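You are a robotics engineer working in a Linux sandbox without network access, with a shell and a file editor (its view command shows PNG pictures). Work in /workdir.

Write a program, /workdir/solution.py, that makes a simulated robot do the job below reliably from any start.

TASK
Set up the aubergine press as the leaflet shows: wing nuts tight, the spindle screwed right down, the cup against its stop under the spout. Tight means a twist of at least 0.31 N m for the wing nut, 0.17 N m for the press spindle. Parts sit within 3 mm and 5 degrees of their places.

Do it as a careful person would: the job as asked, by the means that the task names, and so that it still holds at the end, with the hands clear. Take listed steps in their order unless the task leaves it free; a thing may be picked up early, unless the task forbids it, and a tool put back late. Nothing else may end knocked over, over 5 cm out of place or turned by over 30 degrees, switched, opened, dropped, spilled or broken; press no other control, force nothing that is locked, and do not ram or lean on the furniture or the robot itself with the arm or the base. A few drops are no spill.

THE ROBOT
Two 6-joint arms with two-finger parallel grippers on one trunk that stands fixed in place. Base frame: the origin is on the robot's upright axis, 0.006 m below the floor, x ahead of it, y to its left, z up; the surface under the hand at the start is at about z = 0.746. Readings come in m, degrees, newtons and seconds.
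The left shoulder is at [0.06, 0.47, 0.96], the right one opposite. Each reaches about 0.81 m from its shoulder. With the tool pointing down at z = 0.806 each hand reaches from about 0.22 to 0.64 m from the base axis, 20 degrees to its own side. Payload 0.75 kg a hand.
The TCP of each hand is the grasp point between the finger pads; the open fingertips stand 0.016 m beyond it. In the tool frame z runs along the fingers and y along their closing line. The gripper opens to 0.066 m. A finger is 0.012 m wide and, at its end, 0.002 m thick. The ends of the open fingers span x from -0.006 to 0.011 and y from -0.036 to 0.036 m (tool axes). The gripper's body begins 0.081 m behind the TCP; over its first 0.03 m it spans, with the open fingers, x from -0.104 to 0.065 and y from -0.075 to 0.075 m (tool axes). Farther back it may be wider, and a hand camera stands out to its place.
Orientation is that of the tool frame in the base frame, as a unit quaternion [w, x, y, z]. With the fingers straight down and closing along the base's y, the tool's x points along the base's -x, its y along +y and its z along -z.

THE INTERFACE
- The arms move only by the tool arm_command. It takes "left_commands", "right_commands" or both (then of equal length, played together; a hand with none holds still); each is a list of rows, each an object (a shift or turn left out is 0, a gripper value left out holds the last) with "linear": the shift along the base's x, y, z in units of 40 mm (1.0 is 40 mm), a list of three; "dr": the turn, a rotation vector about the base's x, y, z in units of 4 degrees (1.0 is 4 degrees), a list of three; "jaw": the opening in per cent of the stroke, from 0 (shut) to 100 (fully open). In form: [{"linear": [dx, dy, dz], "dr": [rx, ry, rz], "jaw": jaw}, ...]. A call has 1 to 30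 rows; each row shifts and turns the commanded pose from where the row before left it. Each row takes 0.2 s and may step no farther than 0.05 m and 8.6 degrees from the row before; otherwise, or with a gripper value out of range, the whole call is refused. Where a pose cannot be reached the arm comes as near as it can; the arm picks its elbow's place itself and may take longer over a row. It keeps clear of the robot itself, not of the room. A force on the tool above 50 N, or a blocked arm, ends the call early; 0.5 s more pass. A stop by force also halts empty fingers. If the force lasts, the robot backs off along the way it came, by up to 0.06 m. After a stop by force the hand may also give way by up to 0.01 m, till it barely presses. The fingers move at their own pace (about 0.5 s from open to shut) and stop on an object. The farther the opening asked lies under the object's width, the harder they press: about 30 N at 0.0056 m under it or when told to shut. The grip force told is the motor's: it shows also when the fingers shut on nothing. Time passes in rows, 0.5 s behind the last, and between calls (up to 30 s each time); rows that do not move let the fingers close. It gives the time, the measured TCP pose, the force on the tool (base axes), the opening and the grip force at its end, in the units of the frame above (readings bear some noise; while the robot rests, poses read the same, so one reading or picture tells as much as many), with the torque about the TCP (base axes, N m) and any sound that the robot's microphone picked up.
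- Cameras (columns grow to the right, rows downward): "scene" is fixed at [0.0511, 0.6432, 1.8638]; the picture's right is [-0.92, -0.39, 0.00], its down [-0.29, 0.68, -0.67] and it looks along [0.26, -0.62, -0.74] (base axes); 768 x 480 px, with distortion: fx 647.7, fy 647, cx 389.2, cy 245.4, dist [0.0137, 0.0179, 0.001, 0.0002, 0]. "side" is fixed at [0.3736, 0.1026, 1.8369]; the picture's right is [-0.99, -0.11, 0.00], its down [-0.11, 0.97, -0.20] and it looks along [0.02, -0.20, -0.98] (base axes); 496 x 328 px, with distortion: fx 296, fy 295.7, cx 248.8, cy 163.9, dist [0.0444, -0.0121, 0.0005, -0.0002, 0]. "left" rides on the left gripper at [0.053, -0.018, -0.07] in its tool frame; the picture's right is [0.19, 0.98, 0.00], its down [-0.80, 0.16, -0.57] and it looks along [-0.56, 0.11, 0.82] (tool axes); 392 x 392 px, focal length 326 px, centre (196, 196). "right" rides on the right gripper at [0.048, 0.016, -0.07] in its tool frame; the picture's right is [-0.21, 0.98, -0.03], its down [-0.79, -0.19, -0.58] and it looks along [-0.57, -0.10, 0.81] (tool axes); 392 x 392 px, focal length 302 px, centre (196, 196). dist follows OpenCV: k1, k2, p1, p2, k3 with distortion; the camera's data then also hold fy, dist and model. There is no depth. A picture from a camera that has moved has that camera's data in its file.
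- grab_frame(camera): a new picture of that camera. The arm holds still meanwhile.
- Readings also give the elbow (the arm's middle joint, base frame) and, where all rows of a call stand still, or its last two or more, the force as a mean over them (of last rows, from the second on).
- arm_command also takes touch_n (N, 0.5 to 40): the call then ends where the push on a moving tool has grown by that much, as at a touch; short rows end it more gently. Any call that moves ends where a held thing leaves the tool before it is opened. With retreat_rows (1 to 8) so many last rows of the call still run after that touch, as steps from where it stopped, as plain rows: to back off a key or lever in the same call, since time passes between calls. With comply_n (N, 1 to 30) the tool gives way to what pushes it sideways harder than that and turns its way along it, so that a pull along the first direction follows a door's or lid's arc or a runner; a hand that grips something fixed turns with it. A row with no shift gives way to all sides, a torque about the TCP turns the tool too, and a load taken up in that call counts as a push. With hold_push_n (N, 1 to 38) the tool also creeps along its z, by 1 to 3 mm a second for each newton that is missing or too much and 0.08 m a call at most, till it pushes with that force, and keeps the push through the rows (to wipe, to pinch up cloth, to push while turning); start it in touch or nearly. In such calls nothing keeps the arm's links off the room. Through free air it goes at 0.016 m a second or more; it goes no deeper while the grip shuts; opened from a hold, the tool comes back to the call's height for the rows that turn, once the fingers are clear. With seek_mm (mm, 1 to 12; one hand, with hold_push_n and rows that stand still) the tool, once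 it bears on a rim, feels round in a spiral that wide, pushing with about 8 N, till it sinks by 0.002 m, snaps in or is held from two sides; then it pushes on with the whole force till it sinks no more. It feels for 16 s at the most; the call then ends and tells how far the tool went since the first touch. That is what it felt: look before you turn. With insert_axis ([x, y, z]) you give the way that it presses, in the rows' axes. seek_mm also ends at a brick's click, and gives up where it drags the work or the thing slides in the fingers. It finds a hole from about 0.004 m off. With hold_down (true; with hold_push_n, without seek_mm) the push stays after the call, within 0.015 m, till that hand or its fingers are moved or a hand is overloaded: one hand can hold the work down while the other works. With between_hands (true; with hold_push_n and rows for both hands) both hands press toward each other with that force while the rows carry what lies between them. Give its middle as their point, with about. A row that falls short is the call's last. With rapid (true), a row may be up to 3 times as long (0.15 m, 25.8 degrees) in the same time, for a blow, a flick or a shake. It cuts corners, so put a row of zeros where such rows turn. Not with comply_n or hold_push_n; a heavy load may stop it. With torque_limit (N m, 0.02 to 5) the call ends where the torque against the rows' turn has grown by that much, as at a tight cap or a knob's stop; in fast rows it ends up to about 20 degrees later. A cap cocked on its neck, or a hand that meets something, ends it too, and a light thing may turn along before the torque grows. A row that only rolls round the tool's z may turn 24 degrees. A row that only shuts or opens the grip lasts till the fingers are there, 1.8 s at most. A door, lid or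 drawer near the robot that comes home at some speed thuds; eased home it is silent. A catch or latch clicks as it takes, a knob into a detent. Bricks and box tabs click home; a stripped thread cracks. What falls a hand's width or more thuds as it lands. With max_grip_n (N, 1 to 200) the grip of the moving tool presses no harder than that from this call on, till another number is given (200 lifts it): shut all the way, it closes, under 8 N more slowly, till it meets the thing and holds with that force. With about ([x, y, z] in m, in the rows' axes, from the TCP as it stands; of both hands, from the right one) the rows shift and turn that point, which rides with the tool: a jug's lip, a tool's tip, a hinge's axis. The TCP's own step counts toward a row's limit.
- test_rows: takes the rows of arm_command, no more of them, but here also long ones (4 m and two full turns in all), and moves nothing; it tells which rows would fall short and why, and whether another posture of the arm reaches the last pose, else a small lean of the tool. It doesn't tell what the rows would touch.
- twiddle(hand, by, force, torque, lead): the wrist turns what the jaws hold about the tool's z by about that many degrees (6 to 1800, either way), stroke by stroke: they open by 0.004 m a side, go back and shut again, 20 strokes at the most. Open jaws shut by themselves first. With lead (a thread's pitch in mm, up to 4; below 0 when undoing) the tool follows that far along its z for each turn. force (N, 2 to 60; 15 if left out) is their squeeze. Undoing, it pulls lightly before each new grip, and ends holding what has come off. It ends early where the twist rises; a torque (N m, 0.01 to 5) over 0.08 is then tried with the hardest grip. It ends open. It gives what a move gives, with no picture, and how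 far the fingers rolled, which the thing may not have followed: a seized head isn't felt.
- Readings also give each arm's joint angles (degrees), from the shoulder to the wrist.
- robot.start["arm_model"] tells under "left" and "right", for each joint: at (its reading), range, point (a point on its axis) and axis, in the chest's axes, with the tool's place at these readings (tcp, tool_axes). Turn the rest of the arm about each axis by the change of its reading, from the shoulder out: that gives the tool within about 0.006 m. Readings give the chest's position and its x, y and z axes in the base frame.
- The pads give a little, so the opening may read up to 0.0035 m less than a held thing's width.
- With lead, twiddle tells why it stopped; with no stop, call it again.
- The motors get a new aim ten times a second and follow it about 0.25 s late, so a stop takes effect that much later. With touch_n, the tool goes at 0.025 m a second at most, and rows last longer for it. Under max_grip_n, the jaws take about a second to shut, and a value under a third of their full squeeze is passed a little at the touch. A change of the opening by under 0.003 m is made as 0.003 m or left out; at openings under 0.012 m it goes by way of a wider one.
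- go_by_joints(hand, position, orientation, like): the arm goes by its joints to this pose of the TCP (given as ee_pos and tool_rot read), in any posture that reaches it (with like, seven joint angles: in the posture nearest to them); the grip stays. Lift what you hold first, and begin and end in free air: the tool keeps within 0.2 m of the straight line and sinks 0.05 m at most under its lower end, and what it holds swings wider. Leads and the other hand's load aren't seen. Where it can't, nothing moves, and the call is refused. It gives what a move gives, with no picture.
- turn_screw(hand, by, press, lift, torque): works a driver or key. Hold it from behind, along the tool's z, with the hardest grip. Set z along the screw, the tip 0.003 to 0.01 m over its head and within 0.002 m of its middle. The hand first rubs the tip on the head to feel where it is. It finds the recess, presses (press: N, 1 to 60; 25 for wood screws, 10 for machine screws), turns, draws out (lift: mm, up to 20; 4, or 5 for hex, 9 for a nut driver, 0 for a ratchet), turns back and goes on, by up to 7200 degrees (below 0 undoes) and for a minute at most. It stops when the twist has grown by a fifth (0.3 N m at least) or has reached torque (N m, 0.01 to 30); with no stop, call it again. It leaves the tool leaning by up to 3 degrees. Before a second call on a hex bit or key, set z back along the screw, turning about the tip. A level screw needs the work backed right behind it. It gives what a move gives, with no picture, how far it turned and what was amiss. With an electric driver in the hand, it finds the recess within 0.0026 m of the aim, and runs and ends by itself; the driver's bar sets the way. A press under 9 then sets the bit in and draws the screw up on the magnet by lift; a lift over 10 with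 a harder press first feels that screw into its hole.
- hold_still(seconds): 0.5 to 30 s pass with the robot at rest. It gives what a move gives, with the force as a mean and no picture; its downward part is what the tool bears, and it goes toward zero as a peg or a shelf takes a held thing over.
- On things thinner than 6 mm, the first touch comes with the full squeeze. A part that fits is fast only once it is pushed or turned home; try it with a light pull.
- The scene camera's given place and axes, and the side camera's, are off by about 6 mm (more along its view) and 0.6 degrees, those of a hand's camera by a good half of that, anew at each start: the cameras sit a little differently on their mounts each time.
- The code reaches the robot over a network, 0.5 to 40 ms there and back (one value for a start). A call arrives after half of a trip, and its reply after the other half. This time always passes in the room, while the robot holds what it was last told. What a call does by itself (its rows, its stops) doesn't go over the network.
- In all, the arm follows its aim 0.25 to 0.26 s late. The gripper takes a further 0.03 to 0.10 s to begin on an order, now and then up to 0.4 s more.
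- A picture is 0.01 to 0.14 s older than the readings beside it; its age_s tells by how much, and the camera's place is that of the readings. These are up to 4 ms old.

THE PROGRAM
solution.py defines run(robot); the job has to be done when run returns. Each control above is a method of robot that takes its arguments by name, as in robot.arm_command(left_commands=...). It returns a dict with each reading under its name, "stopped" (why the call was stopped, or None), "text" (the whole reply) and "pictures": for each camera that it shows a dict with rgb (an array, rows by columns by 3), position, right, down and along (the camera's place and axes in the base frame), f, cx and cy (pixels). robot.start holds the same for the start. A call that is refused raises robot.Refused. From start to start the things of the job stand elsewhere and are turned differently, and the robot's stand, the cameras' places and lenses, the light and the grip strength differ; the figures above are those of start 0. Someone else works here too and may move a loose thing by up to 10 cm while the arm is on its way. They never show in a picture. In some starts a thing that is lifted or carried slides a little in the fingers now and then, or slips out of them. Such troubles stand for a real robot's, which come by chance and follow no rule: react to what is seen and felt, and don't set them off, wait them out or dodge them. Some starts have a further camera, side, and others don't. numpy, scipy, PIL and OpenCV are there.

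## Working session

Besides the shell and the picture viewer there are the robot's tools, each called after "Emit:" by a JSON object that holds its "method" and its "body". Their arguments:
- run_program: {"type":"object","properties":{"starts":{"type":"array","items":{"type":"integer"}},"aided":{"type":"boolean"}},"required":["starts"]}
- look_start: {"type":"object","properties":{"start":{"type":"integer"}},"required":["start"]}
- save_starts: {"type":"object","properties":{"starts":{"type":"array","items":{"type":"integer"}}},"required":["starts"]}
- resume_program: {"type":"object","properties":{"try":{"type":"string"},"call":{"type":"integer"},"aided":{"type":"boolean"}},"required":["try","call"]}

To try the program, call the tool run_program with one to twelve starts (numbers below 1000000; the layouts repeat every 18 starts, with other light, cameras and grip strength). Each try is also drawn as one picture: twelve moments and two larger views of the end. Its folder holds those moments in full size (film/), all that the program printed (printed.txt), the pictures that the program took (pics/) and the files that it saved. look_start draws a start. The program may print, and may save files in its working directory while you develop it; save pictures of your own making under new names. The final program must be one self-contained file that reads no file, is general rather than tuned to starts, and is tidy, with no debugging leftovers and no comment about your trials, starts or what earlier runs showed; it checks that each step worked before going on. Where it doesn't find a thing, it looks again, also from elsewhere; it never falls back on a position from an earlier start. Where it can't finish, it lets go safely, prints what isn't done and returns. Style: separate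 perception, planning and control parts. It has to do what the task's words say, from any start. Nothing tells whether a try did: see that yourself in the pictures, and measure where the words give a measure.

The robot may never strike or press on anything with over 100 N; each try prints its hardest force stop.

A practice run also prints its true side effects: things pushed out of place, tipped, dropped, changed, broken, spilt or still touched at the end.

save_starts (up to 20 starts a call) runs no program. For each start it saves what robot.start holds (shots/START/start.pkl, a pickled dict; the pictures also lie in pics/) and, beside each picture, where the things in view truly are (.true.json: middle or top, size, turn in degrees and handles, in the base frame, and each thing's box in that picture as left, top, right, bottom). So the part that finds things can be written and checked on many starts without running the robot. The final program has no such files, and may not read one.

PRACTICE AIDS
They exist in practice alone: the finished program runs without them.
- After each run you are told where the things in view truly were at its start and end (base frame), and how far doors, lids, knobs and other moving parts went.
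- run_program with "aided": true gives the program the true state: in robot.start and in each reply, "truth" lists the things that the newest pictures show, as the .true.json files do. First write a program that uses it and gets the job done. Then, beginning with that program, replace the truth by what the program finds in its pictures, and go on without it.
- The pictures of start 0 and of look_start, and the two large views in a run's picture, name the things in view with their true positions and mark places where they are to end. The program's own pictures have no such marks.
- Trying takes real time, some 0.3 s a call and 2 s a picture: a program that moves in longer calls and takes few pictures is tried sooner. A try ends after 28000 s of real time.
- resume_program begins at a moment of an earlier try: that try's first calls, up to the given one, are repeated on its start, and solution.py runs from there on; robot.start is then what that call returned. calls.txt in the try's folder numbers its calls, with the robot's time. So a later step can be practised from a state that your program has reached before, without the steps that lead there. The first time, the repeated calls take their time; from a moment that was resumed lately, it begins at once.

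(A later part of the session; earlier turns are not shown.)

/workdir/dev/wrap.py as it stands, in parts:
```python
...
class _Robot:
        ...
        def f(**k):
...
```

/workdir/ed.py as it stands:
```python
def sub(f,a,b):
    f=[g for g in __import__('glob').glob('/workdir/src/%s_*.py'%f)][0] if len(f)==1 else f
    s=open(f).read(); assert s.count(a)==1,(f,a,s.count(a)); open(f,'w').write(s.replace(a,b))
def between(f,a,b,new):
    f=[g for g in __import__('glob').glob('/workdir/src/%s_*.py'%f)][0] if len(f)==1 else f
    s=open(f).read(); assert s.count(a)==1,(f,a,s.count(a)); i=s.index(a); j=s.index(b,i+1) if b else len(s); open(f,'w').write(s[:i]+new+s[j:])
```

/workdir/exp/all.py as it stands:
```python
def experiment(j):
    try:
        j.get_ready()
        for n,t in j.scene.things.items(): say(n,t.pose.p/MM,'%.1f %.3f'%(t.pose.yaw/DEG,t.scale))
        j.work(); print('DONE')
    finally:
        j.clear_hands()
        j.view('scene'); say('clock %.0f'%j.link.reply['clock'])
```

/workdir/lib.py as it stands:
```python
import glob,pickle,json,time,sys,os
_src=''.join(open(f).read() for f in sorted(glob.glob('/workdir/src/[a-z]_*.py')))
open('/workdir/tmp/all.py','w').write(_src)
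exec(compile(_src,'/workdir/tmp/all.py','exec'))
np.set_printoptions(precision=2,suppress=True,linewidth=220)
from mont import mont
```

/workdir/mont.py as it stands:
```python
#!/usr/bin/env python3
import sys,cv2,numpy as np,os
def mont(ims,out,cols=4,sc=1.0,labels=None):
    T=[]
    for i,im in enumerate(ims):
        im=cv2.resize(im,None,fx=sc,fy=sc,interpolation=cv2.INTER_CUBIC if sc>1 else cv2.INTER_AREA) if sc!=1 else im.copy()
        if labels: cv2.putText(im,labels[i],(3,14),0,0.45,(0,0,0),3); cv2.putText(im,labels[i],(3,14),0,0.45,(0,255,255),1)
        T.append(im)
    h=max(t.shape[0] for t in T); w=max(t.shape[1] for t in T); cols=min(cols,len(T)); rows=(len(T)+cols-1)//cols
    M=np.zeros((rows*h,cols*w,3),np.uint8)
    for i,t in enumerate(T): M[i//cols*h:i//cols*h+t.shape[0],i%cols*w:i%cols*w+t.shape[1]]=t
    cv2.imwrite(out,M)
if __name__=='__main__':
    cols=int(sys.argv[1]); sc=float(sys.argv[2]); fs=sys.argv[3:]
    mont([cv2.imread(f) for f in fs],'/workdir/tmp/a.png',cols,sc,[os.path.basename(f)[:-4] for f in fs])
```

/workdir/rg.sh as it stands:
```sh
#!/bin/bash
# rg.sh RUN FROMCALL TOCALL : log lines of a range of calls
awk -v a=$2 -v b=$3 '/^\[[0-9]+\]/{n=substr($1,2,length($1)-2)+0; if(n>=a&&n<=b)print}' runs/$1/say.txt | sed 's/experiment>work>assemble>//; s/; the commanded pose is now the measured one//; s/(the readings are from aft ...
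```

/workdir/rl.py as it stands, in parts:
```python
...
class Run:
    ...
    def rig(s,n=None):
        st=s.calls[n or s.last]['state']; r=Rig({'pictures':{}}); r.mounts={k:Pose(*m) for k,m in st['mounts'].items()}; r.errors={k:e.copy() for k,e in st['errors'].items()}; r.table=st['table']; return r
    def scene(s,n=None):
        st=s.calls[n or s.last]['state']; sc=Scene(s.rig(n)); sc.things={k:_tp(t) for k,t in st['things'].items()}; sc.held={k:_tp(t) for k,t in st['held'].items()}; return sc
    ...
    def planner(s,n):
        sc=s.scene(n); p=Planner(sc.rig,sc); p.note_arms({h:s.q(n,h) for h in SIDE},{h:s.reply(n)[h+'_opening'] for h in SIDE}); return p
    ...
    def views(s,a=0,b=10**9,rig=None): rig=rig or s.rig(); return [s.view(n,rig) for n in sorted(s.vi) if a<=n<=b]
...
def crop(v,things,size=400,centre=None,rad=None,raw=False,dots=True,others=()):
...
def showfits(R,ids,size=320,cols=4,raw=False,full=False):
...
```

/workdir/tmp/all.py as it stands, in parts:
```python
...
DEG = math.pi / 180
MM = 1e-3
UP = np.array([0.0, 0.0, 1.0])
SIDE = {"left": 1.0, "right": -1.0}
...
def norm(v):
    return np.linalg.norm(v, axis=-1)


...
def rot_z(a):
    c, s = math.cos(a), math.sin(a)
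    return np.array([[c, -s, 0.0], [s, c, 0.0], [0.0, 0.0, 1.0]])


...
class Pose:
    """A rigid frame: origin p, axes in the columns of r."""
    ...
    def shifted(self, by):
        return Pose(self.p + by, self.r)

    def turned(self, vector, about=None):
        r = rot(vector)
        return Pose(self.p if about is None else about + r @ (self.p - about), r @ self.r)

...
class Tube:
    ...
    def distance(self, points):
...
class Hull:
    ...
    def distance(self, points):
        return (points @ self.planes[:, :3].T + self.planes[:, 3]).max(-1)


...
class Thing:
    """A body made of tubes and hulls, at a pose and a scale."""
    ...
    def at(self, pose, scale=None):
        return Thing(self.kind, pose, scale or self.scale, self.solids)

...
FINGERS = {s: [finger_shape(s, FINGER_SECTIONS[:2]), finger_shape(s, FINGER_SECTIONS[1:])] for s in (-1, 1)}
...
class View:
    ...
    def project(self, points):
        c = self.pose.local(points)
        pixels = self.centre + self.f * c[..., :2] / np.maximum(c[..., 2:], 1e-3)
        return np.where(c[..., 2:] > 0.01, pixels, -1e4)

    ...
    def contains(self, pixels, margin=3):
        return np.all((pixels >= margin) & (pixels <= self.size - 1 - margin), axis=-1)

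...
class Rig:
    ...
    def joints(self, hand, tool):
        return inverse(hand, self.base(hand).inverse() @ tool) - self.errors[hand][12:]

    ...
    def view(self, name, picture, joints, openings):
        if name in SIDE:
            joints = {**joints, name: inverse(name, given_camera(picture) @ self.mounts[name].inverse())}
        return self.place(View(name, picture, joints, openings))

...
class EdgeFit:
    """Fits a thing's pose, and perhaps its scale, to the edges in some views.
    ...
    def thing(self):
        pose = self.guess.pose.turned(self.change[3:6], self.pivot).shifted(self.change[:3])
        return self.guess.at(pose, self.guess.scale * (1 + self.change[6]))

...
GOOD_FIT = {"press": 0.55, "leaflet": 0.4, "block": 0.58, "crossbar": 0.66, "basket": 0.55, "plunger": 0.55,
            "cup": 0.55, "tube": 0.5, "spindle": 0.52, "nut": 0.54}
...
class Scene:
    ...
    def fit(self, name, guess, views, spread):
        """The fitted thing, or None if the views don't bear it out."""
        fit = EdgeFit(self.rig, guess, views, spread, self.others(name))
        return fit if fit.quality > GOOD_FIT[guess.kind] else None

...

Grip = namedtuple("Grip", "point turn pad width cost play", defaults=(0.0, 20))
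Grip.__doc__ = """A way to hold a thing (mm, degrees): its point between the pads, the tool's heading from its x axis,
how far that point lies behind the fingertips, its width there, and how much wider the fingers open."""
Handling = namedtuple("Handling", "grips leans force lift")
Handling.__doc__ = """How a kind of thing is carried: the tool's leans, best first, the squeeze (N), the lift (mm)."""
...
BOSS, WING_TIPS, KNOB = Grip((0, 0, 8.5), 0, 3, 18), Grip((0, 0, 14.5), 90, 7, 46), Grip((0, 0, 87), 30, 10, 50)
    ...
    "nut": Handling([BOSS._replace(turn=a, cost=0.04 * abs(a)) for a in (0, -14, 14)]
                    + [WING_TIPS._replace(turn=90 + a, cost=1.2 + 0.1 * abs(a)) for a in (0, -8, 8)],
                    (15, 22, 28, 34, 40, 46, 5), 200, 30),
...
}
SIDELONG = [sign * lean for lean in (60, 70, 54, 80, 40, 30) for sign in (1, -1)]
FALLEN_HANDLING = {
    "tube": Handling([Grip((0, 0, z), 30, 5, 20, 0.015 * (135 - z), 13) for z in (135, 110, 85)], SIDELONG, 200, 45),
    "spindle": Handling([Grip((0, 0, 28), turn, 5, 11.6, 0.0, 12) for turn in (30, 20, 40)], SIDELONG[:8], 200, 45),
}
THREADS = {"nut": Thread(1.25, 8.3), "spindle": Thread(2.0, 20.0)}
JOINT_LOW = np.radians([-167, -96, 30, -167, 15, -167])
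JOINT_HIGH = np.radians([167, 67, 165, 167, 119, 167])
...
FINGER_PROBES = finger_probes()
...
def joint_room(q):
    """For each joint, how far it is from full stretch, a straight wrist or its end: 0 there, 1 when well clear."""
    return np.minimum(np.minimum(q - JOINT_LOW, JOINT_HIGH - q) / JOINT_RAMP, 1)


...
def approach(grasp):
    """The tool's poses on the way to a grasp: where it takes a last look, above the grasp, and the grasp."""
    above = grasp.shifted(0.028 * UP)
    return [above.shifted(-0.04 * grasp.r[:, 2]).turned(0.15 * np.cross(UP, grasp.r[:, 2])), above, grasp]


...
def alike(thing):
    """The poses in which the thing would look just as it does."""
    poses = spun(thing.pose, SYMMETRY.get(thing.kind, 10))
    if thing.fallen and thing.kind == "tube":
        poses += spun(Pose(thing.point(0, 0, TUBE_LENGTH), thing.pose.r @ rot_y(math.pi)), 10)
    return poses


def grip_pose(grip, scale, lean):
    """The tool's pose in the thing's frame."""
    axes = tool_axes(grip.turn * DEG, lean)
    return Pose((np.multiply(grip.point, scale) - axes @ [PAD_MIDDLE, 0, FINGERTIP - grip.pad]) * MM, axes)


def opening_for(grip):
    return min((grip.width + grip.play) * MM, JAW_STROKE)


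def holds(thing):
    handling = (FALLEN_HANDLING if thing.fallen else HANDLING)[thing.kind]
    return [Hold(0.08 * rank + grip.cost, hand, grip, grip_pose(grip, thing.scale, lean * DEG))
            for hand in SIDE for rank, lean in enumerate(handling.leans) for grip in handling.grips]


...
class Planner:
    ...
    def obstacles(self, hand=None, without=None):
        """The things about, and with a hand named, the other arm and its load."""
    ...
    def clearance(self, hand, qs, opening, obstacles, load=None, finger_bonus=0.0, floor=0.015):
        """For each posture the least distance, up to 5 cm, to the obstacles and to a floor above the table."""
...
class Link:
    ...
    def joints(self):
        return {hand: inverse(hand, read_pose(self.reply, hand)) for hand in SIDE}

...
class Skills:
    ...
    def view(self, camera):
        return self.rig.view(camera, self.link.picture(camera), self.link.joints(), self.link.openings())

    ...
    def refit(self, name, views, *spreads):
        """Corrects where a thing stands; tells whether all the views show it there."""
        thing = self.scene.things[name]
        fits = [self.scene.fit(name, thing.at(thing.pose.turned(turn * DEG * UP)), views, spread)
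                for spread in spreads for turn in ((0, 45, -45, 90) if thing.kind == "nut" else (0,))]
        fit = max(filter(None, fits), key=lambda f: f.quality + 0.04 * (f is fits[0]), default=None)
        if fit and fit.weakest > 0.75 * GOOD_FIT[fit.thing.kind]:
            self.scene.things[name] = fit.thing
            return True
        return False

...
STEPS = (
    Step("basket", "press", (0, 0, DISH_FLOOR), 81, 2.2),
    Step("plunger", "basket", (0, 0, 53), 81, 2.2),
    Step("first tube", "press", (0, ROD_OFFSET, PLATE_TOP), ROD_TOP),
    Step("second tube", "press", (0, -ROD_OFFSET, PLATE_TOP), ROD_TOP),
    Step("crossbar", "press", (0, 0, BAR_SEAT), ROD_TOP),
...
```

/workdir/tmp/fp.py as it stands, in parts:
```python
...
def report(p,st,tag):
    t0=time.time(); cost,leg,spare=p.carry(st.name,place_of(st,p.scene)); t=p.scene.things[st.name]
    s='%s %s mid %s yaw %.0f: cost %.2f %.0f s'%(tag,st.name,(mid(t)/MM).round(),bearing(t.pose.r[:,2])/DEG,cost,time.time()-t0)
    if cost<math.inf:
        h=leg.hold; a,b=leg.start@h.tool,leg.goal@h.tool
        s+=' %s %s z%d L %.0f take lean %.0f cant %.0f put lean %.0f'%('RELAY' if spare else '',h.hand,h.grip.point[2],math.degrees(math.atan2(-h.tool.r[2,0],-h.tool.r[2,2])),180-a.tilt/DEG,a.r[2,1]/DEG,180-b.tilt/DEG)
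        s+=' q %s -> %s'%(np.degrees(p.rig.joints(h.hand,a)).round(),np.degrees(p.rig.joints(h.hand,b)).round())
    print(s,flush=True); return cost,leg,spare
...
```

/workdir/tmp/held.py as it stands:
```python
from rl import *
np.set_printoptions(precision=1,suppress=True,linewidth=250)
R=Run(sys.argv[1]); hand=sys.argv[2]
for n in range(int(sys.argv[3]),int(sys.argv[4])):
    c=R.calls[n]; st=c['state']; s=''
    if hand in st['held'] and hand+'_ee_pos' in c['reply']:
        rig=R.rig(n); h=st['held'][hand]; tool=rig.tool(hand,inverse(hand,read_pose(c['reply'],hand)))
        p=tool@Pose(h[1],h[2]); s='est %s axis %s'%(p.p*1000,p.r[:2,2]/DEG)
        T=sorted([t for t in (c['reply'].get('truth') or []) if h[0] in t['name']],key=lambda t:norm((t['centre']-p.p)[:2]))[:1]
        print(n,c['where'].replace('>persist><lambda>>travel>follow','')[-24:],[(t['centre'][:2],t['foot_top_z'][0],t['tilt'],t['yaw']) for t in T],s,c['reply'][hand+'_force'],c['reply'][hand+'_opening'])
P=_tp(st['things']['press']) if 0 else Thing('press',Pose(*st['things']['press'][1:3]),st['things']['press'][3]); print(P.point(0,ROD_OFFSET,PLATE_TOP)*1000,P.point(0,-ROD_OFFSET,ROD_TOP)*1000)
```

```bash
cd /workdir && grep -E "deal|LEG|MISHAP" runs/036_start36/say.txt; grep -H -E "deal|LEG.*nut" runs/03[0-2]_start{54,18,0}/say.txt 2>/dev/null; cat > tmp/x.py <<'EOF'
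from rl import *
import lib
lib.say=lambda *a:None
R=Run('036_start36'); p=R.planner(R.last); sc=p.scene
for n,t in sc.things.items(): print(n,t.pose.p/MM,'%.0f'%(t.pose.yaw/DEG))
name='second nut'; th=sc.things[name]; obs=p.obstacles(without=name)
for h in holds(th):
    if h.hand!='left': continue
    for pose in alike(th):
        tool=pose@h.tool
        tools=[tool.shifted(t*0.03*UP) for t in (1,.6,.3)]+approach(tool)
        qs=np.array([p.rig.joints(h.hand,t) for t in tools]); room=joint_room(qs)
        if room.min()>-1.2:
            cl=[(p.clearance(h.hand,qs,opening_for(h.grip),[o],finger_bonus=3*MM,floor=-1).min()/MM,o.kind) for o in obs]+[(p.clearance(h.hand,qs,opening_for(h.grip),[],finger_bonus=3*MM,floor=0).min()/MM,'floor')]
            print(h.grip[:2],'lean %.0f'%(180-h.tool.tilt/DEG),'room',room.min(0),'%.1f %s'%min(cl))
EOF
./py tmp/x.py
```

```text
[58] LEG basket left 0.09 relay lean 20 cant 0 ((0, -47.4, 70), 0)
[99] LEG basket right 0.00  lean 10 cant 0 ((0, -47.4, 70), 0)
[149] LEG plunger right 0.42  lean 42 cant 0 ((0, 0, 37), 0)
[198] deal [0.91 0.89]
[198] LEG first tube right 0.63  lean 70 cant 0 ((0, 0, 140), 0)
[253] LEG second tube right 0.26  lean 50 cant 0 ((0, 0, 140), 0)
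[309] LEG crossbar right 0.41  lean 20 cant 0 ((0, 0, 9), 0)
[326] MISHAP the right arm was stopped: stopped in row 8 (right hand): the held thing left the tool; the commanded pose is now the measured one
[342] LEG crossbar right 0.41  lean 20 cant 0 ((0, 0, 9), 0)
[360] MISHAP the right arm was stopped: stopped in row 8 (right hand): the held thing left the tool; the commanded pose is now the measured one
[376] LEG crossbar right 0.41  lean 20 cant 0 ((0, 0, 9), 0)
[434] deal [inf inf]
[434] LEG first nut left 0.10 relay lean 15 cant 0 ((0, 0, 8.5), 0)
[478] LEG first nut right 0.45  lean 34 cant 0 ((0, 0, 8.5), 0)
[792] MISHAP no hand can carry the second nut from where it lies
[795] MISHAP no hand can carry the second nut from where it lies
[798] MISHAP no hand can carry the second nut from where it lies
[801] MISHAP no hand can carry the second nut from where it lies
[804] MISHAP no hand can carry the second nut from where it lies
runs/032_start54/say.txt:[221] deal [0.9 0.9]
runs/032_start54/say.txt:[381] deal [8.77 8.83]
runs/032_start54/say.txt:[381] LEG first nut left 5.11 relay lean 40 cant 0 ((0, 0, 14.5), 98)
runs/032_start54/say.txt:[422] LEG first nut right 0.49  lean 34 cant 0 ((0, 0, 8.5), 0)
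runs/032_start54/say.txt:[831] LEG second nut left 0.11 relay lean 15 cant 0 ((0, 0, 8.5), 0)
runs/032_start54/say.txt:[871] LEG second nut right 0.06  lean 15 cant 0 ((0, 0, 8.5), 0)
press [ 533.7  -171.67  747.84] -11
leaflet [ 830.97 -255.78  748.53] -22
block [ 542.88 -449.53  746.19] 134
cup [664.23 163.43 747.03] -0
spindle [ 585.5  -492.96  751.86] 17
second nut [647.    76.16 746.72] 48
basket [ 532.66 -171.25  819.53] 29
plunger [ 535.25 -172.37  872.31] -1
first tube [550.11 -82.53 762.94] -11
second tube [ 517.51 -261.65  763.25] -11
crossbar [ 533.58 -171.76  920.42] 79
first nut [551.23 -83.44 934.93] 69
((0, 0, 14.5), 90) lean 34 room [ 1.   -0.38  0.14  1.    1.    1.  ] -1.2 cup
((0, 0, 14.5), 82) lean 34 room [ 1.   -0.66 -0.04  1.    1.    1.  ] -1.2 cup
((0, 0, 14.5), 98) lean 34 room [ 1.   -0.28  0.2   1.    1.    1.  ] 3.3 cup
((0, 0, 14.5), 90) lean 40 room [1.   0.24 0.65 1.   0.76 1.  ] -2.0 cup
((0, 0, 14.5), 82) lean 40 room [1.   0.04 0.52 1.   0.99 1.  ] -4.1 cup
((0, 0, 14.5), 98) lean 40 room [1.   0.31 0.7  1.   0.67 1.  ] 2.8 cup
((0, 0, 14.5), 90) lean 46 room [1.   0.56 0.98 1.   0.23 1.  ] -3.7 cup
((0, 0, 14.5), 82) lean 46 room [1.   0.37 0.86 1.   0.53 1.  ] -6.3 cup
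((0, 0, 14.5), 98) lean 46 room [1.   0.62 1.   1.   0.08 1.  ] 2.6 cup
```

```bash
cd /workdir && cat > tmp/e.py <<'EOF'
from ed import *
sub('f','''                    + [WING_TIPS._replace(turn=90 + a, cost=1.2 + 0.1 * abs(a)) for a in (0, -8, 8)],''','''                    + [WING_TIPS._replace(turn=90 + a, cost=1.2 + 0.1 * abs(a), play=14) for a in (0, -8, 8, -15, 15)],''')
EOF
PYTHONPATH=. python3 tmp/e.py; ./py tmp/x.py | tail -15; grep -H "LEG" runs/0{2[5-9],3}*/say.txt | awk '{for(i=1;i<=NF;i++) if($i=="left"||$i=="right"){c=$(i+1); break} if(c+0>2.2) print}' | sed 's/say.txt//' | cut -c1-140
```

```text
first nut [551.23 -83.44 934.93] 69
((0, 0, 14.5), 90) lean 34 room [ 1.   -0.38  0.14  1.    1.    1.  ] 0.7 cup
((0, 0, 14.5), 82) lean 34 room [ 1.   -0.66 -0.04  1.    1.    1.  ] -1.0 cup
((0, 0, 14.5), 98) lean 34 room [ 1.   -0.28  0.2   1.    1.    1.  ] 5.3 cup
((0, 0, 14.5), 105) lean 34 room [ 1.   -0.33  0.17  1.    1.    1.  ] 8.4 cup
((0, 0, 14.5), 90) lean 40 room [1.   0.24 0.65 1.   0.76 1.  ] -1.0 cup
((0, 0, 14.5), 82) lean 40 room [1.   0.04 0.52 1.   0.99 1.  ] -1.8 cup
((0, 0, 14.5), 98) lean 40 room [1.   0.31 0.7  1.   0.67 1.  ] 4.3 cup
((0, 0, 14.5), 75) lean 40 room [ 1.   -0.27  0.32  1.    1.    1.  ] -1.0 cup
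((0, 0, 14.5), 105) lean 40 room [1.   0.28 0.67 1.   0.72 1.  ] 9.0 cup
((0, 0, 14.5), 90) lean 46 room [1.   0.56 0.98 1.   0.23 1.  ] -0.9 cup
((0, 0, 14.5), 82) lean 46 room [1.   0.37 0.86 1.   0.53 1.  ] -6.3 cup
((0, 0, 14.5), 98) lean 46 room [1.   0.62 1.   1.   0.08 1.  ] 4.9 cup
((0, 0, 14.5), 75) lean 46 room [1.   0.1  0.68 1.   0.88 1.  ] -6.3 cup
((0, 0, 14.5), 105) lean 46 room [1.   0.59 1.   1.   0.15 1.  ] 8.4 cup
runs/029_start18/:[363] LEG first nut left 5.05 relay lean 40 cant 0 ((0, 0, 14.5), 98)
runs/029_start20/:[350] LEG crossbar left 2.71  lean 49 cant 4 ((-28, 0, 9), 0)
runs/029_start25/:[167] LEG plunger left 3.27  lean 50 cant 0 ((0, 0, 37), 0)
runs/029_start34/:[216] LEG first tube right 2.35  lean 78 cant 0 ((0, 0, 140), 0)
runs/029_start35/:[59] LEG basket left 2.56  lean 45 cant 0 ((0, 47.4, 72), 0)
runs/030_start39/:[206] LEG first tube right 2.32  lean 78 cant 0 ((0, 0, 140), 0)
runs/030_start39/:[718] LEG second nut left 3.19 relay lean 34 cant 0 ((0, 0, 14.5), 98)
runs/030_start40/:[374] LEG first tube right 2.35  lean 78 cant 0 ((0, 0, 140), 0)
runs/030_start45/:[59] LEG basket left 2.43 relay lean 20 cant 0 ((0, 47.4, 72), 0)
runs/031_start28/:[58] LEG basket left 2.34  lean 45 cant 0 ((0, 47.4, 67), 0)
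runs/031_start40/:[244] LEG first tube right 2.49  lean 78 cant 0 ((0, 0, 140), 0)
runs/032_start54/:[381] LEG first nut left 5.11 relay lean 40 cant 0 ((0, 0, 14.5), 98)
runs/032_start58/:[268] LEG first tube right 2.39  lean 78 cant 0 ((0, 0, 140), 0)
runs/032_start64/:[58] LEG basket left 2.39  lean 45 cant 0 ((0, 47.4, 70), 0)
runs/032_start64/:[322] LEG crossbar right 3.42  lean 49 cant 8 ((-28, 0, 9), 0)
runs/035_start1/:[523] LEG spindle right 2.85  lean 50 cant 0 ((0, 0, 31), 20)
runs/035_start10/:[396] LEG crossbar right 3.25  lean 49 cant 8 ((-28, 0, 9), 0)
runs/035_start2/:[369] LEG crossbar left 2.71  lean 49 cant 4 ((-28, 0, 9), 0)
runs/035_start2/:[514] LEG spindle right 2.51  lean 50 cant 0 ((0, 0, 31), 20)
runs/035_start2/:[772] LEG spindle right 2.53  lean 50 cant 0 ((0, 0, 31), 20)
runs/035_start2/:[859] LEG spindle right 2.58  lean 50 cant 0 ((0, 0, 31), 20)
runs/035_start9/:[146] LEG first tube right 2.60  lean 70 cant 0 ((0, 0, 110), 30)
runs/035_start9/:[192] LEG first tube right 2.69  lean 70 cant 0 ((0, 0, 110), 30)
runs/036_start27/:[59] LEG basket left 2.45 relay lean 20 cant 0 ((0, 47.4, 70), 0)
```

```bash
cd /workdir && ./rg.sh 036_start32 1200 1325 | cut -c1-150 | grep -v "\[[0-9]*, [0-9]*, [0-9]*, [0-9]*"
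```

```text
[1200] dropped? [ 465.11 -344. 746.78] tilt 78 q0.65 n652 before 0.21
[1200] LEG spindle right 1.03 lean 70 cant 0 ((0, 0, 28), 30)
[1203] fit#445 spindle [1203] q0.65 n96 d [ 0.09 -0.02 -0.16] [ 1.07 1.35 -0.56]
[1206] fit#446 spindle [1203, 1206] q0.59 n151 d [ 0.03 0.05 -0.13] [ 0.62 -0.11 0.09]
[1210] fit#447 spindle [1210] q0.59 n52 d [-0.15 1.63 1.7 ] [1.31 0.69 0.42]
[1213] opening 9.9 for 11.0
[1214] load 1.3 [0.464, -0.345, 0.795] yaw 45.0 tilt 76 z [0.761, 0.829]
[1215] fit#448 spindle right [1215] q0.38 n18 d [-3.17 -0.01 0.26] [-0.35 7.29 2.24]
[1225] fit#449 press [1219, 1221, 1223] q0.74 n74 d [-0.4 0.98 -0.11] [-0. -0. 0.13]
[1225] fit#450 crossbar [1219, 1221, 1223] q0.84 n422 d [ 0.48 0.32 -0.34] [-0. 0. -0.02]
[1225] fit#451 spindle right [1219, 1221, 1223] q0.29 n126 d [-1.88 1.05 -1.29] [1.07 1.91 1.97]
[1225] fit#452 spindle right [1219, 1221, 1223] q0.38 n222 d [-13.71 -3.99 4.73] [ -4.99 -17.08 7.43]
[1234] fit#453 press [1228, 1230, 1232] q0.75 n84 d [ 0.1 -0.12 0.56] [ 0. 0. -0.17]
[1234] fit#454 crossbar [1228, 1230, 1232] q0.84 n421 d [-0.04 -0.02 0.05] [-0. 0. -0.]
[1234] fit#455 spindle right [1228, 1230, 1232] q0.26 n121 d [-1.25 1.78 -1.26] [-0.28 0.46 0.7 ]
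[1234] fit#456 spindle right [1228, 1230, 1232] q0.34 n213 d [-15.2 0.12 6.39] [ 15.21 -14.36 -0.33]
[1243] fit#457 press [1237, 1239, 1241] q0.61 n34 d [ 0.53 0.82 -0.58] [-0. -0. 0.09]
[1243] fit#458 crossbar [1237, 1239, 1241] q0.83 n426 d [-0.13 -0.06 -0.22] [-0. -0. -0.11]
[1243] fit#459 spindle right [1237, 1239, 1241] q0.30 n198 d [-0.68 0.73 -0.52] [ 1.38 -2.09 2.73]
[1243] fit#460 spindle right [1237, 1239, 1241] q0.33 n225 d [-15.23 -0.77 12.7 ] [ -0.36 -14.19 -1.18]
[1252] fit#461 press [1246, 1248, 1250] q0.71 n69 d [-0.72 -0.69 0.08] [-0. -0. 0.11]
[1252] fit#462 crossbar [1246, 1248, 1250] q0.85 n418 d [ 0.17 -0.13 0.1 ] [-0. 0. 0.14]
[1252] fit#463 spindle right [1246, 1248, 1250] q0.31 n140 d [-1.57 -4.02 -0.13] [ 1.21 1.01 -5.63]
[1252] fit#464 spindle right [1246, 1248, 1250] q0.37 n210 d [-12.63 1.1 7.42] [ 6.12 -15. 0.49]
[1252] MISHAP the spindle does not go into its seat
[1263] fit#465 spindle right [1257, 1259, 1261] q0.35 n96 d [ 2.88 -2.03 2.76] [ 4.54 -7.6 4.14]
[1263] fit#466 spindle right [1257, 1259, 1261] q0.35 n111 d [3.57 7.61 1.33] [ -5.34 -11.22 -3.94]
[1272] fit#467 spindle right [1266, 1269, 1271] q0.45 n44 d [-1.38 -2.04 -0.92] [2.68 2.19 8.15]
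[1272] fit#468 spindle right [1266, 1269, 1271] q0.33 n89 d [ 5.83 -0.99 -5.25] [ 6.17 -12.31 6.89]
[1281] fit#469 spindle right [1275, 1278, 1280] q0.31 n59 d [-4.72 -3.18 0.1 ] [ 2.94 -0.1 6.7 ]
[1281] fit#470 spindle right [1275, 1278, 1280] q0.27 n38 d [-4.25 -3.64 -3.77] [ 7.68 3.33 11.05]
[1290] fit#471 spindle right [1284, 1287, 1289] q0.36 n83 d [ 3.28 -0.39 1.25] [ 3.21 -8.57 0.77]
[1290] fit#472 spindle right [1284, 1287, 1289] q0.43 n64 d [-6.74 11.74 -2.85] [-0.82 3.48 -2.98]
[1319] LEG spindle right 0.89 lean 70 cant 0 ((0, 0, 28), 30)
[1322] fit#473 spindle [1322] q0.34 n122 d [-2.72 0.59 -0.91] [-0.64 -0.43 1.52]
[1322] fit#474 spindle [1322] q0.34 n119 d [-16.54 13.97 -2.4 ] [-0.44 8.03 0.27]
```

```bash
cd /workdir && ./py tmp/held.py 036_start32 right 1213 1222 | cut -c1-200; cat > tmp/x.py <<'EOF'
from rl import *
R=Run('036_start32')
ids=[448,451]+[i for i,f in enumerate(R.fits) if i>470 and f['guess'][0]=='spindle' and len(f['views'])==1 and not f['hand']][:6]
showfits(R,ids,320,5,full=True)
for i in ids: print(i,R.fits[i]['n'],R.fits[i]['quality'])
EOF
./py tmp/x.py; grep -E "^\[(1319|1386|1454)\].*spindle" runs/036_start32/say.txt | cut -c1-140
```

```text
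1213 >bring>take>grasp>jaws>g [([0.465, -0.343], 0.714, 76, 45.0)] est [ 496.4 -374.7  737.5] axis [-39.3  39.4] [-6.4, -1.8, 4.7] 0.0099
1214 bring>hoist>lift>slide>g [([0.464, -0.345], 0.761, 76, 45.0)] est [ 495.5 -376.4  784.4] axis [-39.1  39.6] [0.5, -0.2, -11.3] 0.0099
1216 mble>bring>insert>move>g [([0.504, -0.337], 0.885, 95, -150.0)] est [ 472.7 -290.9  903.5] axis [ 12.6 -25. ] [1.2, 0.4, -8.1] 0.0099
1217 mble>bring>insert>move>g [([0.589, -0.023], 0.936, 67, -54.0)] est [552.  -35.4 941.8] axis [-0.1  0. ] [-11.1, -12.6, 2.5] 0.0099
1218 emble>bring>insert>relax [([0.589, -0.023], 0.938, 66, -54.0)] est [552.5 -34.6 943.4] axis [-0.2 -0.3] [5.1, 5.5, -2.3] 0.0099
1220 sert>measure>look>move>g [([0.589, -0.023], 0.938, 66, -54.0)] est [552.7 -34.6 943.6] axis [-0.3 -0.3] [5.4, 5.6, -0.8] 0.0099
[559.9  53.  748.5] [ 546.2 -120.2  920.1]
448 1215 0.378127392489101
451 1225 0.28698648782181035
473 1322 0.3438697547591488
474 1322 0.3369045622920587
539 1389 0.4877976425943838
540 1389 0.47720784929593807
603 1457 0.4340196791223074
604 1457 0.43584121078702714
[1319] LEG spindle right 0.89  lean 70 cant 0 ((0, 0, 28), 30)
[1386] LEG spindle right 0.74  lean 70 cant 0 ((0, 0, 28), 30)
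[1454] LEG spindle right 0.69  lean 70 cant 0 ((0, 0, 28), 20)
```

View /workdir/tmp/a.png

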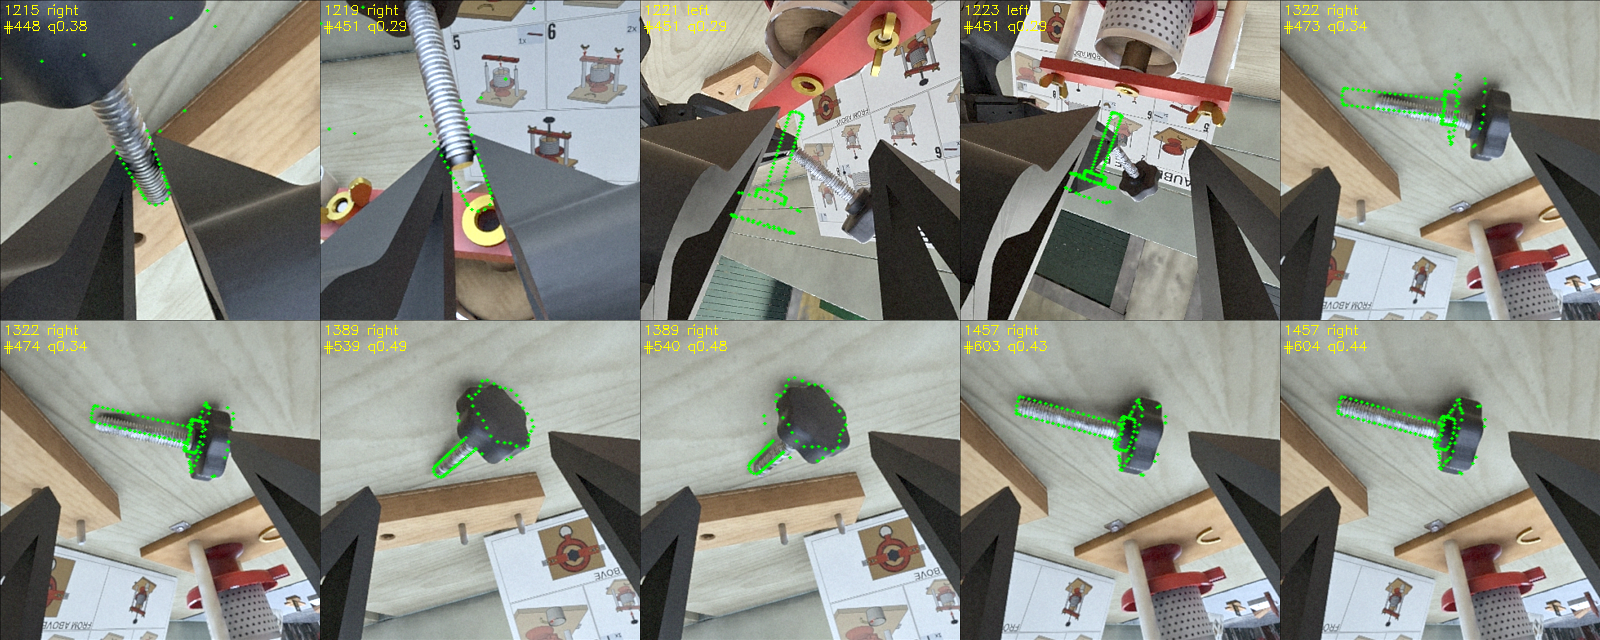

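```bash
cd /workdir && cat > tmp/e.py <<'EOF'
from ed import *
between('f','Grip = namedtuple','Handling = namedtuple','''Grip = namedtuple("Grip", "point turn pad width cost play least_lean", defaults=(0.0, 20, 0))
Grip.__doc__ = """A way to hold a thing (mm, degrees): its point between the pads, the tool's heading from its x axis,
how far that point lies behind the fingertips, its width there, and how much wider than that the fingers open."""
''')
between('f','SIDELONG = ','THREADS = ','''SIDELONG = [sign * lean for lean in (60, 70, 54, 80, 40, 30) for sign in (1, -1)]
FALLEN_HANDLING = {
    "tube": Handling([Grip((0, 0, z), 0, 5, 20, 0.015 * (135 - z), 13) for z in (135, 110, 85)], SIDELONG, 200, 45),
    "spindle": Handling([Grip((0, 0, z), turn, 7, 11.6, 0.07 * (52 - z), 12, lean) for turn in range(0, 60, 12)
                         for z, lean in ((52, 80), (45, 70), (37, 60), (30, 54))], SIDELONG, 200, 45),
}
''')
sub('f','''            for hand in SIDE for rank, lean in enumerate(handling.leans) for grip in handling.grips]''','''            for hand in SIDE for rank, lean in enumerate(handling.leans) for grip in handling.grips
            if abs(lean) >= grip.least_lean]''')
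sub('h','''        fits = [self.scene.fit(name, thing.at(thing.pose.turned(turn * DEG * UP)), views, spread)
                for spread in spreads for turn in ((0, 45, -45, 90) if thing.kind == "nut" else (0,))]
''','''        turns = (0, 45, -45, 90) if thing.kind == "nut" else (0, 20, -20) if thing.fallen else (0,)
        fits = [self.scene.fit(name, thing.at(thing.pose @ Pose(r=rot_z(turn * DEG))), views, spread)
                for spread in spreads for turn in turns]
''')
EOF
PYTHONPATH=. python3 tmp/e.py; cat > tmp/x.py <<'EOF'
from tmp.fp import *
sp=Thing('spindle',Pose(),0.92)
for z,L in ((52, 80), (45, 70), (37, 60), (30, 54)):
    g=grip_pose(Grip((0,0,z),30,7,11.6),0.92,L*DEG)
    f=FINGER_PROBES+[0,0.005,0]; f2=np.vstack([h.points for h in FINGERS[1]])*MM+[0,0.005,0]
    print(z,'%d: %.1f/%.1f'%(L,*(sp.distance(g@x[x[:,2]<-0.005]).min()/MM for x in (f,f2))))
R=Run('036_start32')
for i in (539,603):
    f=R.fits[i]; rig=R.rig(f['n']); g=Thing(f['guess'][0],Pose(*f['guess'][1:3]),f['guess'][3]); o=[Thing(t[0],Pose(t[1],t[2]),t[3]) for t in f['others']]
    print([round(EdgeFit(rig,g.at(g.pose@Pose(r=rot_z(a*DEG))),[R.view(f['views'][0],rig)],f['spread'],o).quality,2) for a in (0,20,-20)])
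for d,n in (('036_start27',1460),('036_start32',1522),('036_start32',1201),('036_start31',1103),('035_start1',444),('035_start2',515),('035_start5',363),('035_start12',343)):
    R=Run(d); p=R.planner(n); report(p,STEPS[7],d)
R=Run('036_start27'); t=R.scene().things['spindle']
V=[v for v in R.views(1390,1459) if v.name in SIDE and v.contains(v.project(mid(t)[None]),0)[0]]
V.sort(key=lambda v:norm(v.project(mid(t))-[196,130]))
mont([crop(v,[t],380,centre=mid(t),rad=0.12)[0] for v in V[:4]],'tmp/a.png',4)
EOF
./py tmp/x.py
```

```text
52 80: 2.9/6.9
45 70: 2.4/7.3
37 60: 1.9/6.3
30 54: 3.1/4.8
[np.float64(0.49), np.float64(0.55), np.float64(0.53)]
[np.float64(0.43), np.float64(0.5), np.float64(0.45)]
036_start27 spindle mid [ 431. -215.  769.] yaw -53: cost inf 7 s
036_start32 spindle mid [ 451. -323.  749.] yaw 128: cost 0.83 3 s  right z52 L -80 take lean 4 cant 1 put lean 80 q [ 18.  33. 105.   9.  43.  67.] -> [  51.   37.   86. -113.   40.  -50.]
036_start32 spindle mid [ 465. -344.  747.] yaw 135: cost 0.94 3 s  right z52 L -80 take lean 2 cant -1 put lean 80 q [ 16.  35. 101.   5.  45.  60.] -> [  49.   35.   90. -124.   35.  -42.]
036_start31 spindle mid [ 637. -477.  764.] yaw -3: cost 1.26 2 s  right z52 L 80 take lean 3 cant 2 put lean 80 q [-2. 59. 48.  3. 71. -3.] -> [  51.   34.   86. -117.   37.  126.]
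035_start1 spindle mid [ 493. -404.  763.] yaw 173: cost 1.99 8 s  right z52 L -80 take lean 8 cant -8 put lean 80 q [ 13.  37.  92. -10.  58.  19.] -> [  52.   41.   76. -124.   31.  -53.]
035_start2 spindle mid [ 450. -301.  758.] yaw -173: cost 3.04 8 s  right z37 L -60 take lean 16 cant -1 put lean 60 q [ 26.  29. 113. -16.  24.  34.] -> [  47.   41.   63.  -37.   19. -137.]
035_start5 spindle mid [ 488. -479.  766.] yaw -138: cost 0.86 2 s  right z52 L -80 take lean 3 cant -2 put lean 80 q [  1.  33. 100.  -5.  51. -34.] -> [  50.   35.   85. -119.   38.  -46.]
035_start12 spindle mid [ 498. -448.  755.] yaw -139: cost 0.73 2 s  right z52 L -80 take lean 2 cant -1 put lean 80 q [  5.  35.  98.  -5.  46. -37.] -> [  51.   35.   90. -125.   38.  -45.]
```

View /workdir/tmp/a.png

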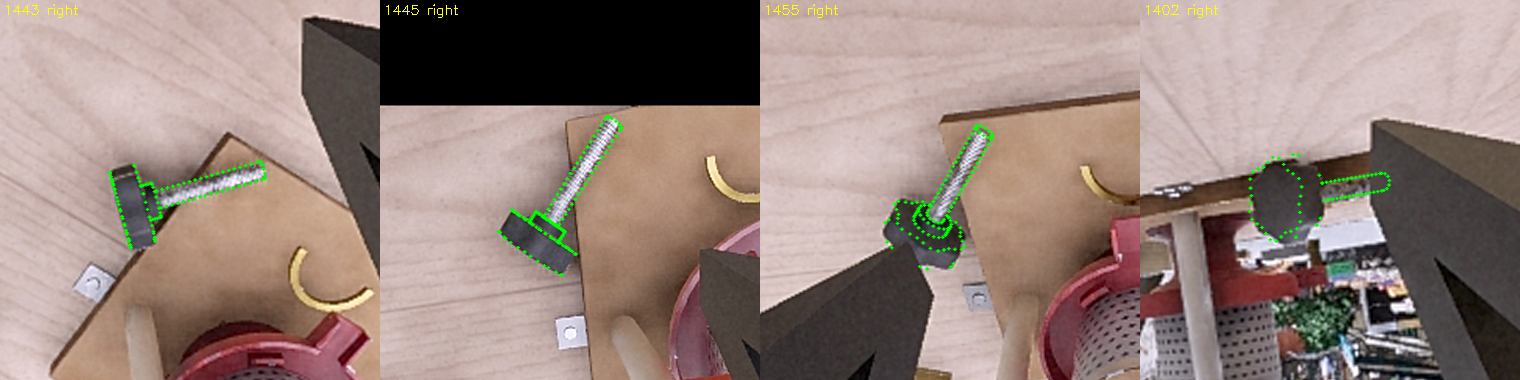

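```bash
cd /workdir && cat > tmp/e.py <<'EOF'
from ed import *
between('f','    "spindle": Handling([Grip((0, 0, z), turn, 7','}\nTHREADS = ','''    "spindle": Handling([Grip((0, 0, z), turn, pad, 11.6, 0.07 * (52 - z) + 0.3 * (7 - pad), 12, lean)
                         for z, lean in ((52, 80), (45, 70), (37, 60), (30, 54))
                         for turn in range(0, 60, 15) for pad in (7, 3.5)], SIDELONG, 200, 45),
''')
sub('e','''        return fit if fit.quality > GOOD_FIT[guess.kind] else None''','''        return fit if fit.quality > GOOD_FIT[guess.kind] - 0.07 * guess.fallen else None''')
EOF
PYTHONPATH=. python3 tmp/e.py; cat > tmp/x.py <<'EOF'
from tmp.fp import *
for d,n in (('036_start27',1460),('036_start32',1522),('035_start1',444),('035_start2',515)):
    R=Run(d); p=R.planner(n); report(p,STEPS[7],d)
R=Run('036_start27'); p=R.planner(1460); name='spindle'; th=p.scene.things[name]; obs=p.obstacles(without=name)
for h in holds(th):
    for pose in alike(th):
        tool=pose@h.tool
        if abs(tool.r[2,1])>0.25 or tool.r[2,2]>0 or h.grip.pad>5: continue
        tools=[tool.shifted(t*0.03*UP) for t in (1,.6,.3)]+approach(tool)
        qs=np.array([p.rig.joints(h.hand,t) for t in tools]); room=joint_room(qs)
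        if room.min()>-0.5:
            cl=[(p.clearance(h.hand,qs,opening_for(h.grip),[o],finger_bonus=3*MM,floor=-1).min()/MM,o.kind) for o in obs]+[(p.clearance(h.hand,qs,opening_for(h.grip),[],finger_bonus=3*MM,floor=0).min()/MM,'floor')]
            print(h.hand,h.grip[:3],'lean %.0f'%(180-h.tool.tilt/DEG),'room',room.min(0),'%.1f %s'%min(cl))
EOF
./py tmp/x.py
```

```text
036_start27 spindle mid [ 431. -215.  769.] yaw -53: cost 4.03 9 s  right z52 L -80 take lean 14 cant -12 put lean 80 q [  31.   29.  107.   12.   34. -114.] -> [  50.   26.  102. -122.   46.  -48.]
036_start32 spindle mid [ 451. -323.  749.] yaw 128: cost 0.83 4 s  right z52 L -80 take lean 4 cant 1 put lean 80 q [ 18.  33. 105.   9.  43.  67.] -> [  51.   37.   86. -113.   40.  -50.]
035_start1 spindle mid [ 493. -404.  763.] yaw 173: cost 1.62 10 s  right z52 L -80 take lean 3 cant -2 put lean 80 q [10. 36. 94. -4. 56. 14.] -> [  51.   40.   77. -134.   27.  -45.]
035_start2 spindle mid [ 450. -301.  758.] yaw -173: cost 2.04 9 s  right z52 L -80 take lean 6 cant -4 put lean 80 q [25. 35. 98. -5. 52. 22.] -> [  51.   42.   73. -122.   26.  -51.]
right ((0, 0, 37), 15, 3.5) lean 60 room [1. 1. 1. 1. 1. 1.] -26.0 crossbar
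right ((0, 0, 37), 30, 3.5) lean 60 room [1. 1. 1. 1. 1. 1.] -4.6 crossbar
right ((0, 0, 30), 15, 3.5) lean 60 room [1. 1. 1. 1. 1. 1.] -21.0 crossbar
right ((0, 0, 30), 30, 3.5) lean 60 room [1. 1. 1. 1. 1. 1.] 0.5 crossbar
right ((0, 0, 37), 15, 3.5) lean 60 room [1. 1. 1. 1. 1. 1.] -23.5 crossbar
right ((0, 0, 37), 30, 3.5) lean 60 room [1. 1. 1. 1. 1. 1.] -1.6 crossbar
right ((0, 0, 30), 15, 3.5) lean 60 room [1. 1. 1. 1. 1. 1.] -18.5 crossbar
right ((0, 0, 30), 30, 3.5) lean 60 room [1. 1. 1. 1. 1. 1.] 2.1 press
right ((0, 0, 45), 15, 3.5) lean 70 room [1. 1. 1. 1. 1. 1.] -16.0 crossbar
right ((0, 0, 45), 30, 3.5) lean 70 room [1. 1. 1. 1. 1. 1.] 5.2 press
right ((0, 0, 37), 15, 3.5) lean 70 room [1. 1. 1. 1. 1. 1.] -12.0 nut
right ((0, 0, 37), 30, 3.5) lean 70 room [1. 1. 1. 1. 1. 1.] 3.5 press
right ((0, 0, 30), 15, 3.5) lean 70 room [1. 1. 1. 1. 1. 1.] -7.4 nut
right ((0, 0, 30), 30, 3.5) lean 70 room [1. 1. 1. 1. 1. 1.] 2.4 press
right ((0, 0, 45), 15, 3.5) lean 70 room [1. 1. 1. 1. 1. 1.] -15.7 nut
right ((0, 0, 45), 30, 3.5) lean 70 room [1. 1. 1. 1. 1. 1.] 5.2 press
right ((0, 0, 37), 15, 3.5) lean 70 room [1. 1. 1. 1. 1. 1.] -10.4 nut
right ((0, 0, 37), 30, 3.5) lean 70 room [1. 1. 1. 1. 1. 1.] 3.5 press
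right ((0, 0, 30), 15, 3.5) lean 70 room [1. 1. 1. 1. 1. 1.] -5.8 nut
right ((0, 0, 30), 30, 3.5) lean 70 room [1. 1. 1. 1. 1. 1.] 2.4 press
right ((0, 0, 30), 15, 3.5) lean 54 room [1. 1. 1. 1. 1. 1.] -24.1 crossbar
right ((0, 0, 30), 30, 3.5) lean 54 room [1. 1. 1. 1. 1. 1.] -3.9 crossbar
right ((0, 0, 30), 15, 3.5) lean 54 room [1. 1. 1. 1. 1. 1.] -26.4 crossbar
right ((0, 0, 30), 30, 3.5) lean 54 room [1. 1. 1. 1. 1. 1.] -5.6 crossbar
right ((0, 0, 52), 15, 3.5) lean 80 room [1. 1. 1. 1. 1. 1.] -10.6 nut
right ((0, 0, 52), 30, 3.5) lean 80 room [1.   1.   1.   1.   0.95 1.  ] 6.4 press
right ((0, 0, 45), 15, 3.5) lean 80 room [1. 1. 1. 1. 1. 1.] -6.0 nut
right ((0, 0, 45), 30, 3.5) lean 80 room [1.   1.   1.   1.   0.93 1.  ] 6.1 press
right ((0, 0, 37), 15, 3.5) lean 80 room [1. 1. 1. 1. 1. 1.] 0.7 nut
right ((0, 0, 37), 30, 3.5) lean 80 room [1.   1.   1.   1.   0.92 1.  ] 3.5 press
right ((0, 0, 30), 15, 3.5) lean 80 room [1. 1. 1. 1. 1. 1.] 2.1 press
right ((0, 0, 30), 30, 3.5) lean 80 room [1.  1.  1.  1.  0.9 1. ] 1.3 press
right ((0, 0, 52), 15, 3.5) lean 80 room [1. 1. 1. 1. 1. 1.] -8.4 nut
right ((0, 0, 52), 30, 3.5) lean 80 room [1.   1.   1.   1.   0.94 1.  ] 6.4 press
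right ((0, 0, 45), 15, 3.5) lean 80 room [1. 1. 1. 1. 1. 1.] -2.5 nut
right ((0, 0, 45), 30, 3.5) lean 80 room [1.   1.   1.   1.   0.93 1.  ] 6.1 press
right ((0, 0, 37), 15, 3.5) lean 80 room [1. 1. 1. 1. 1. 1.] 2.5 press
right ((0, 0, 37), 30, 3.5) lean 80 room [1.   1.   1.   1.   0.91 1.  ] 3.5 press
right ((0, 0, 30), 15, 3.5) lean 80 room [1. 1. 1. 1. 1. 1.] 2.1 press
right ((0, 0, 30), 30, 3.5) lean 80 room [1.   1.   1.   1.   0.89 1.  ] 1.3 press
```

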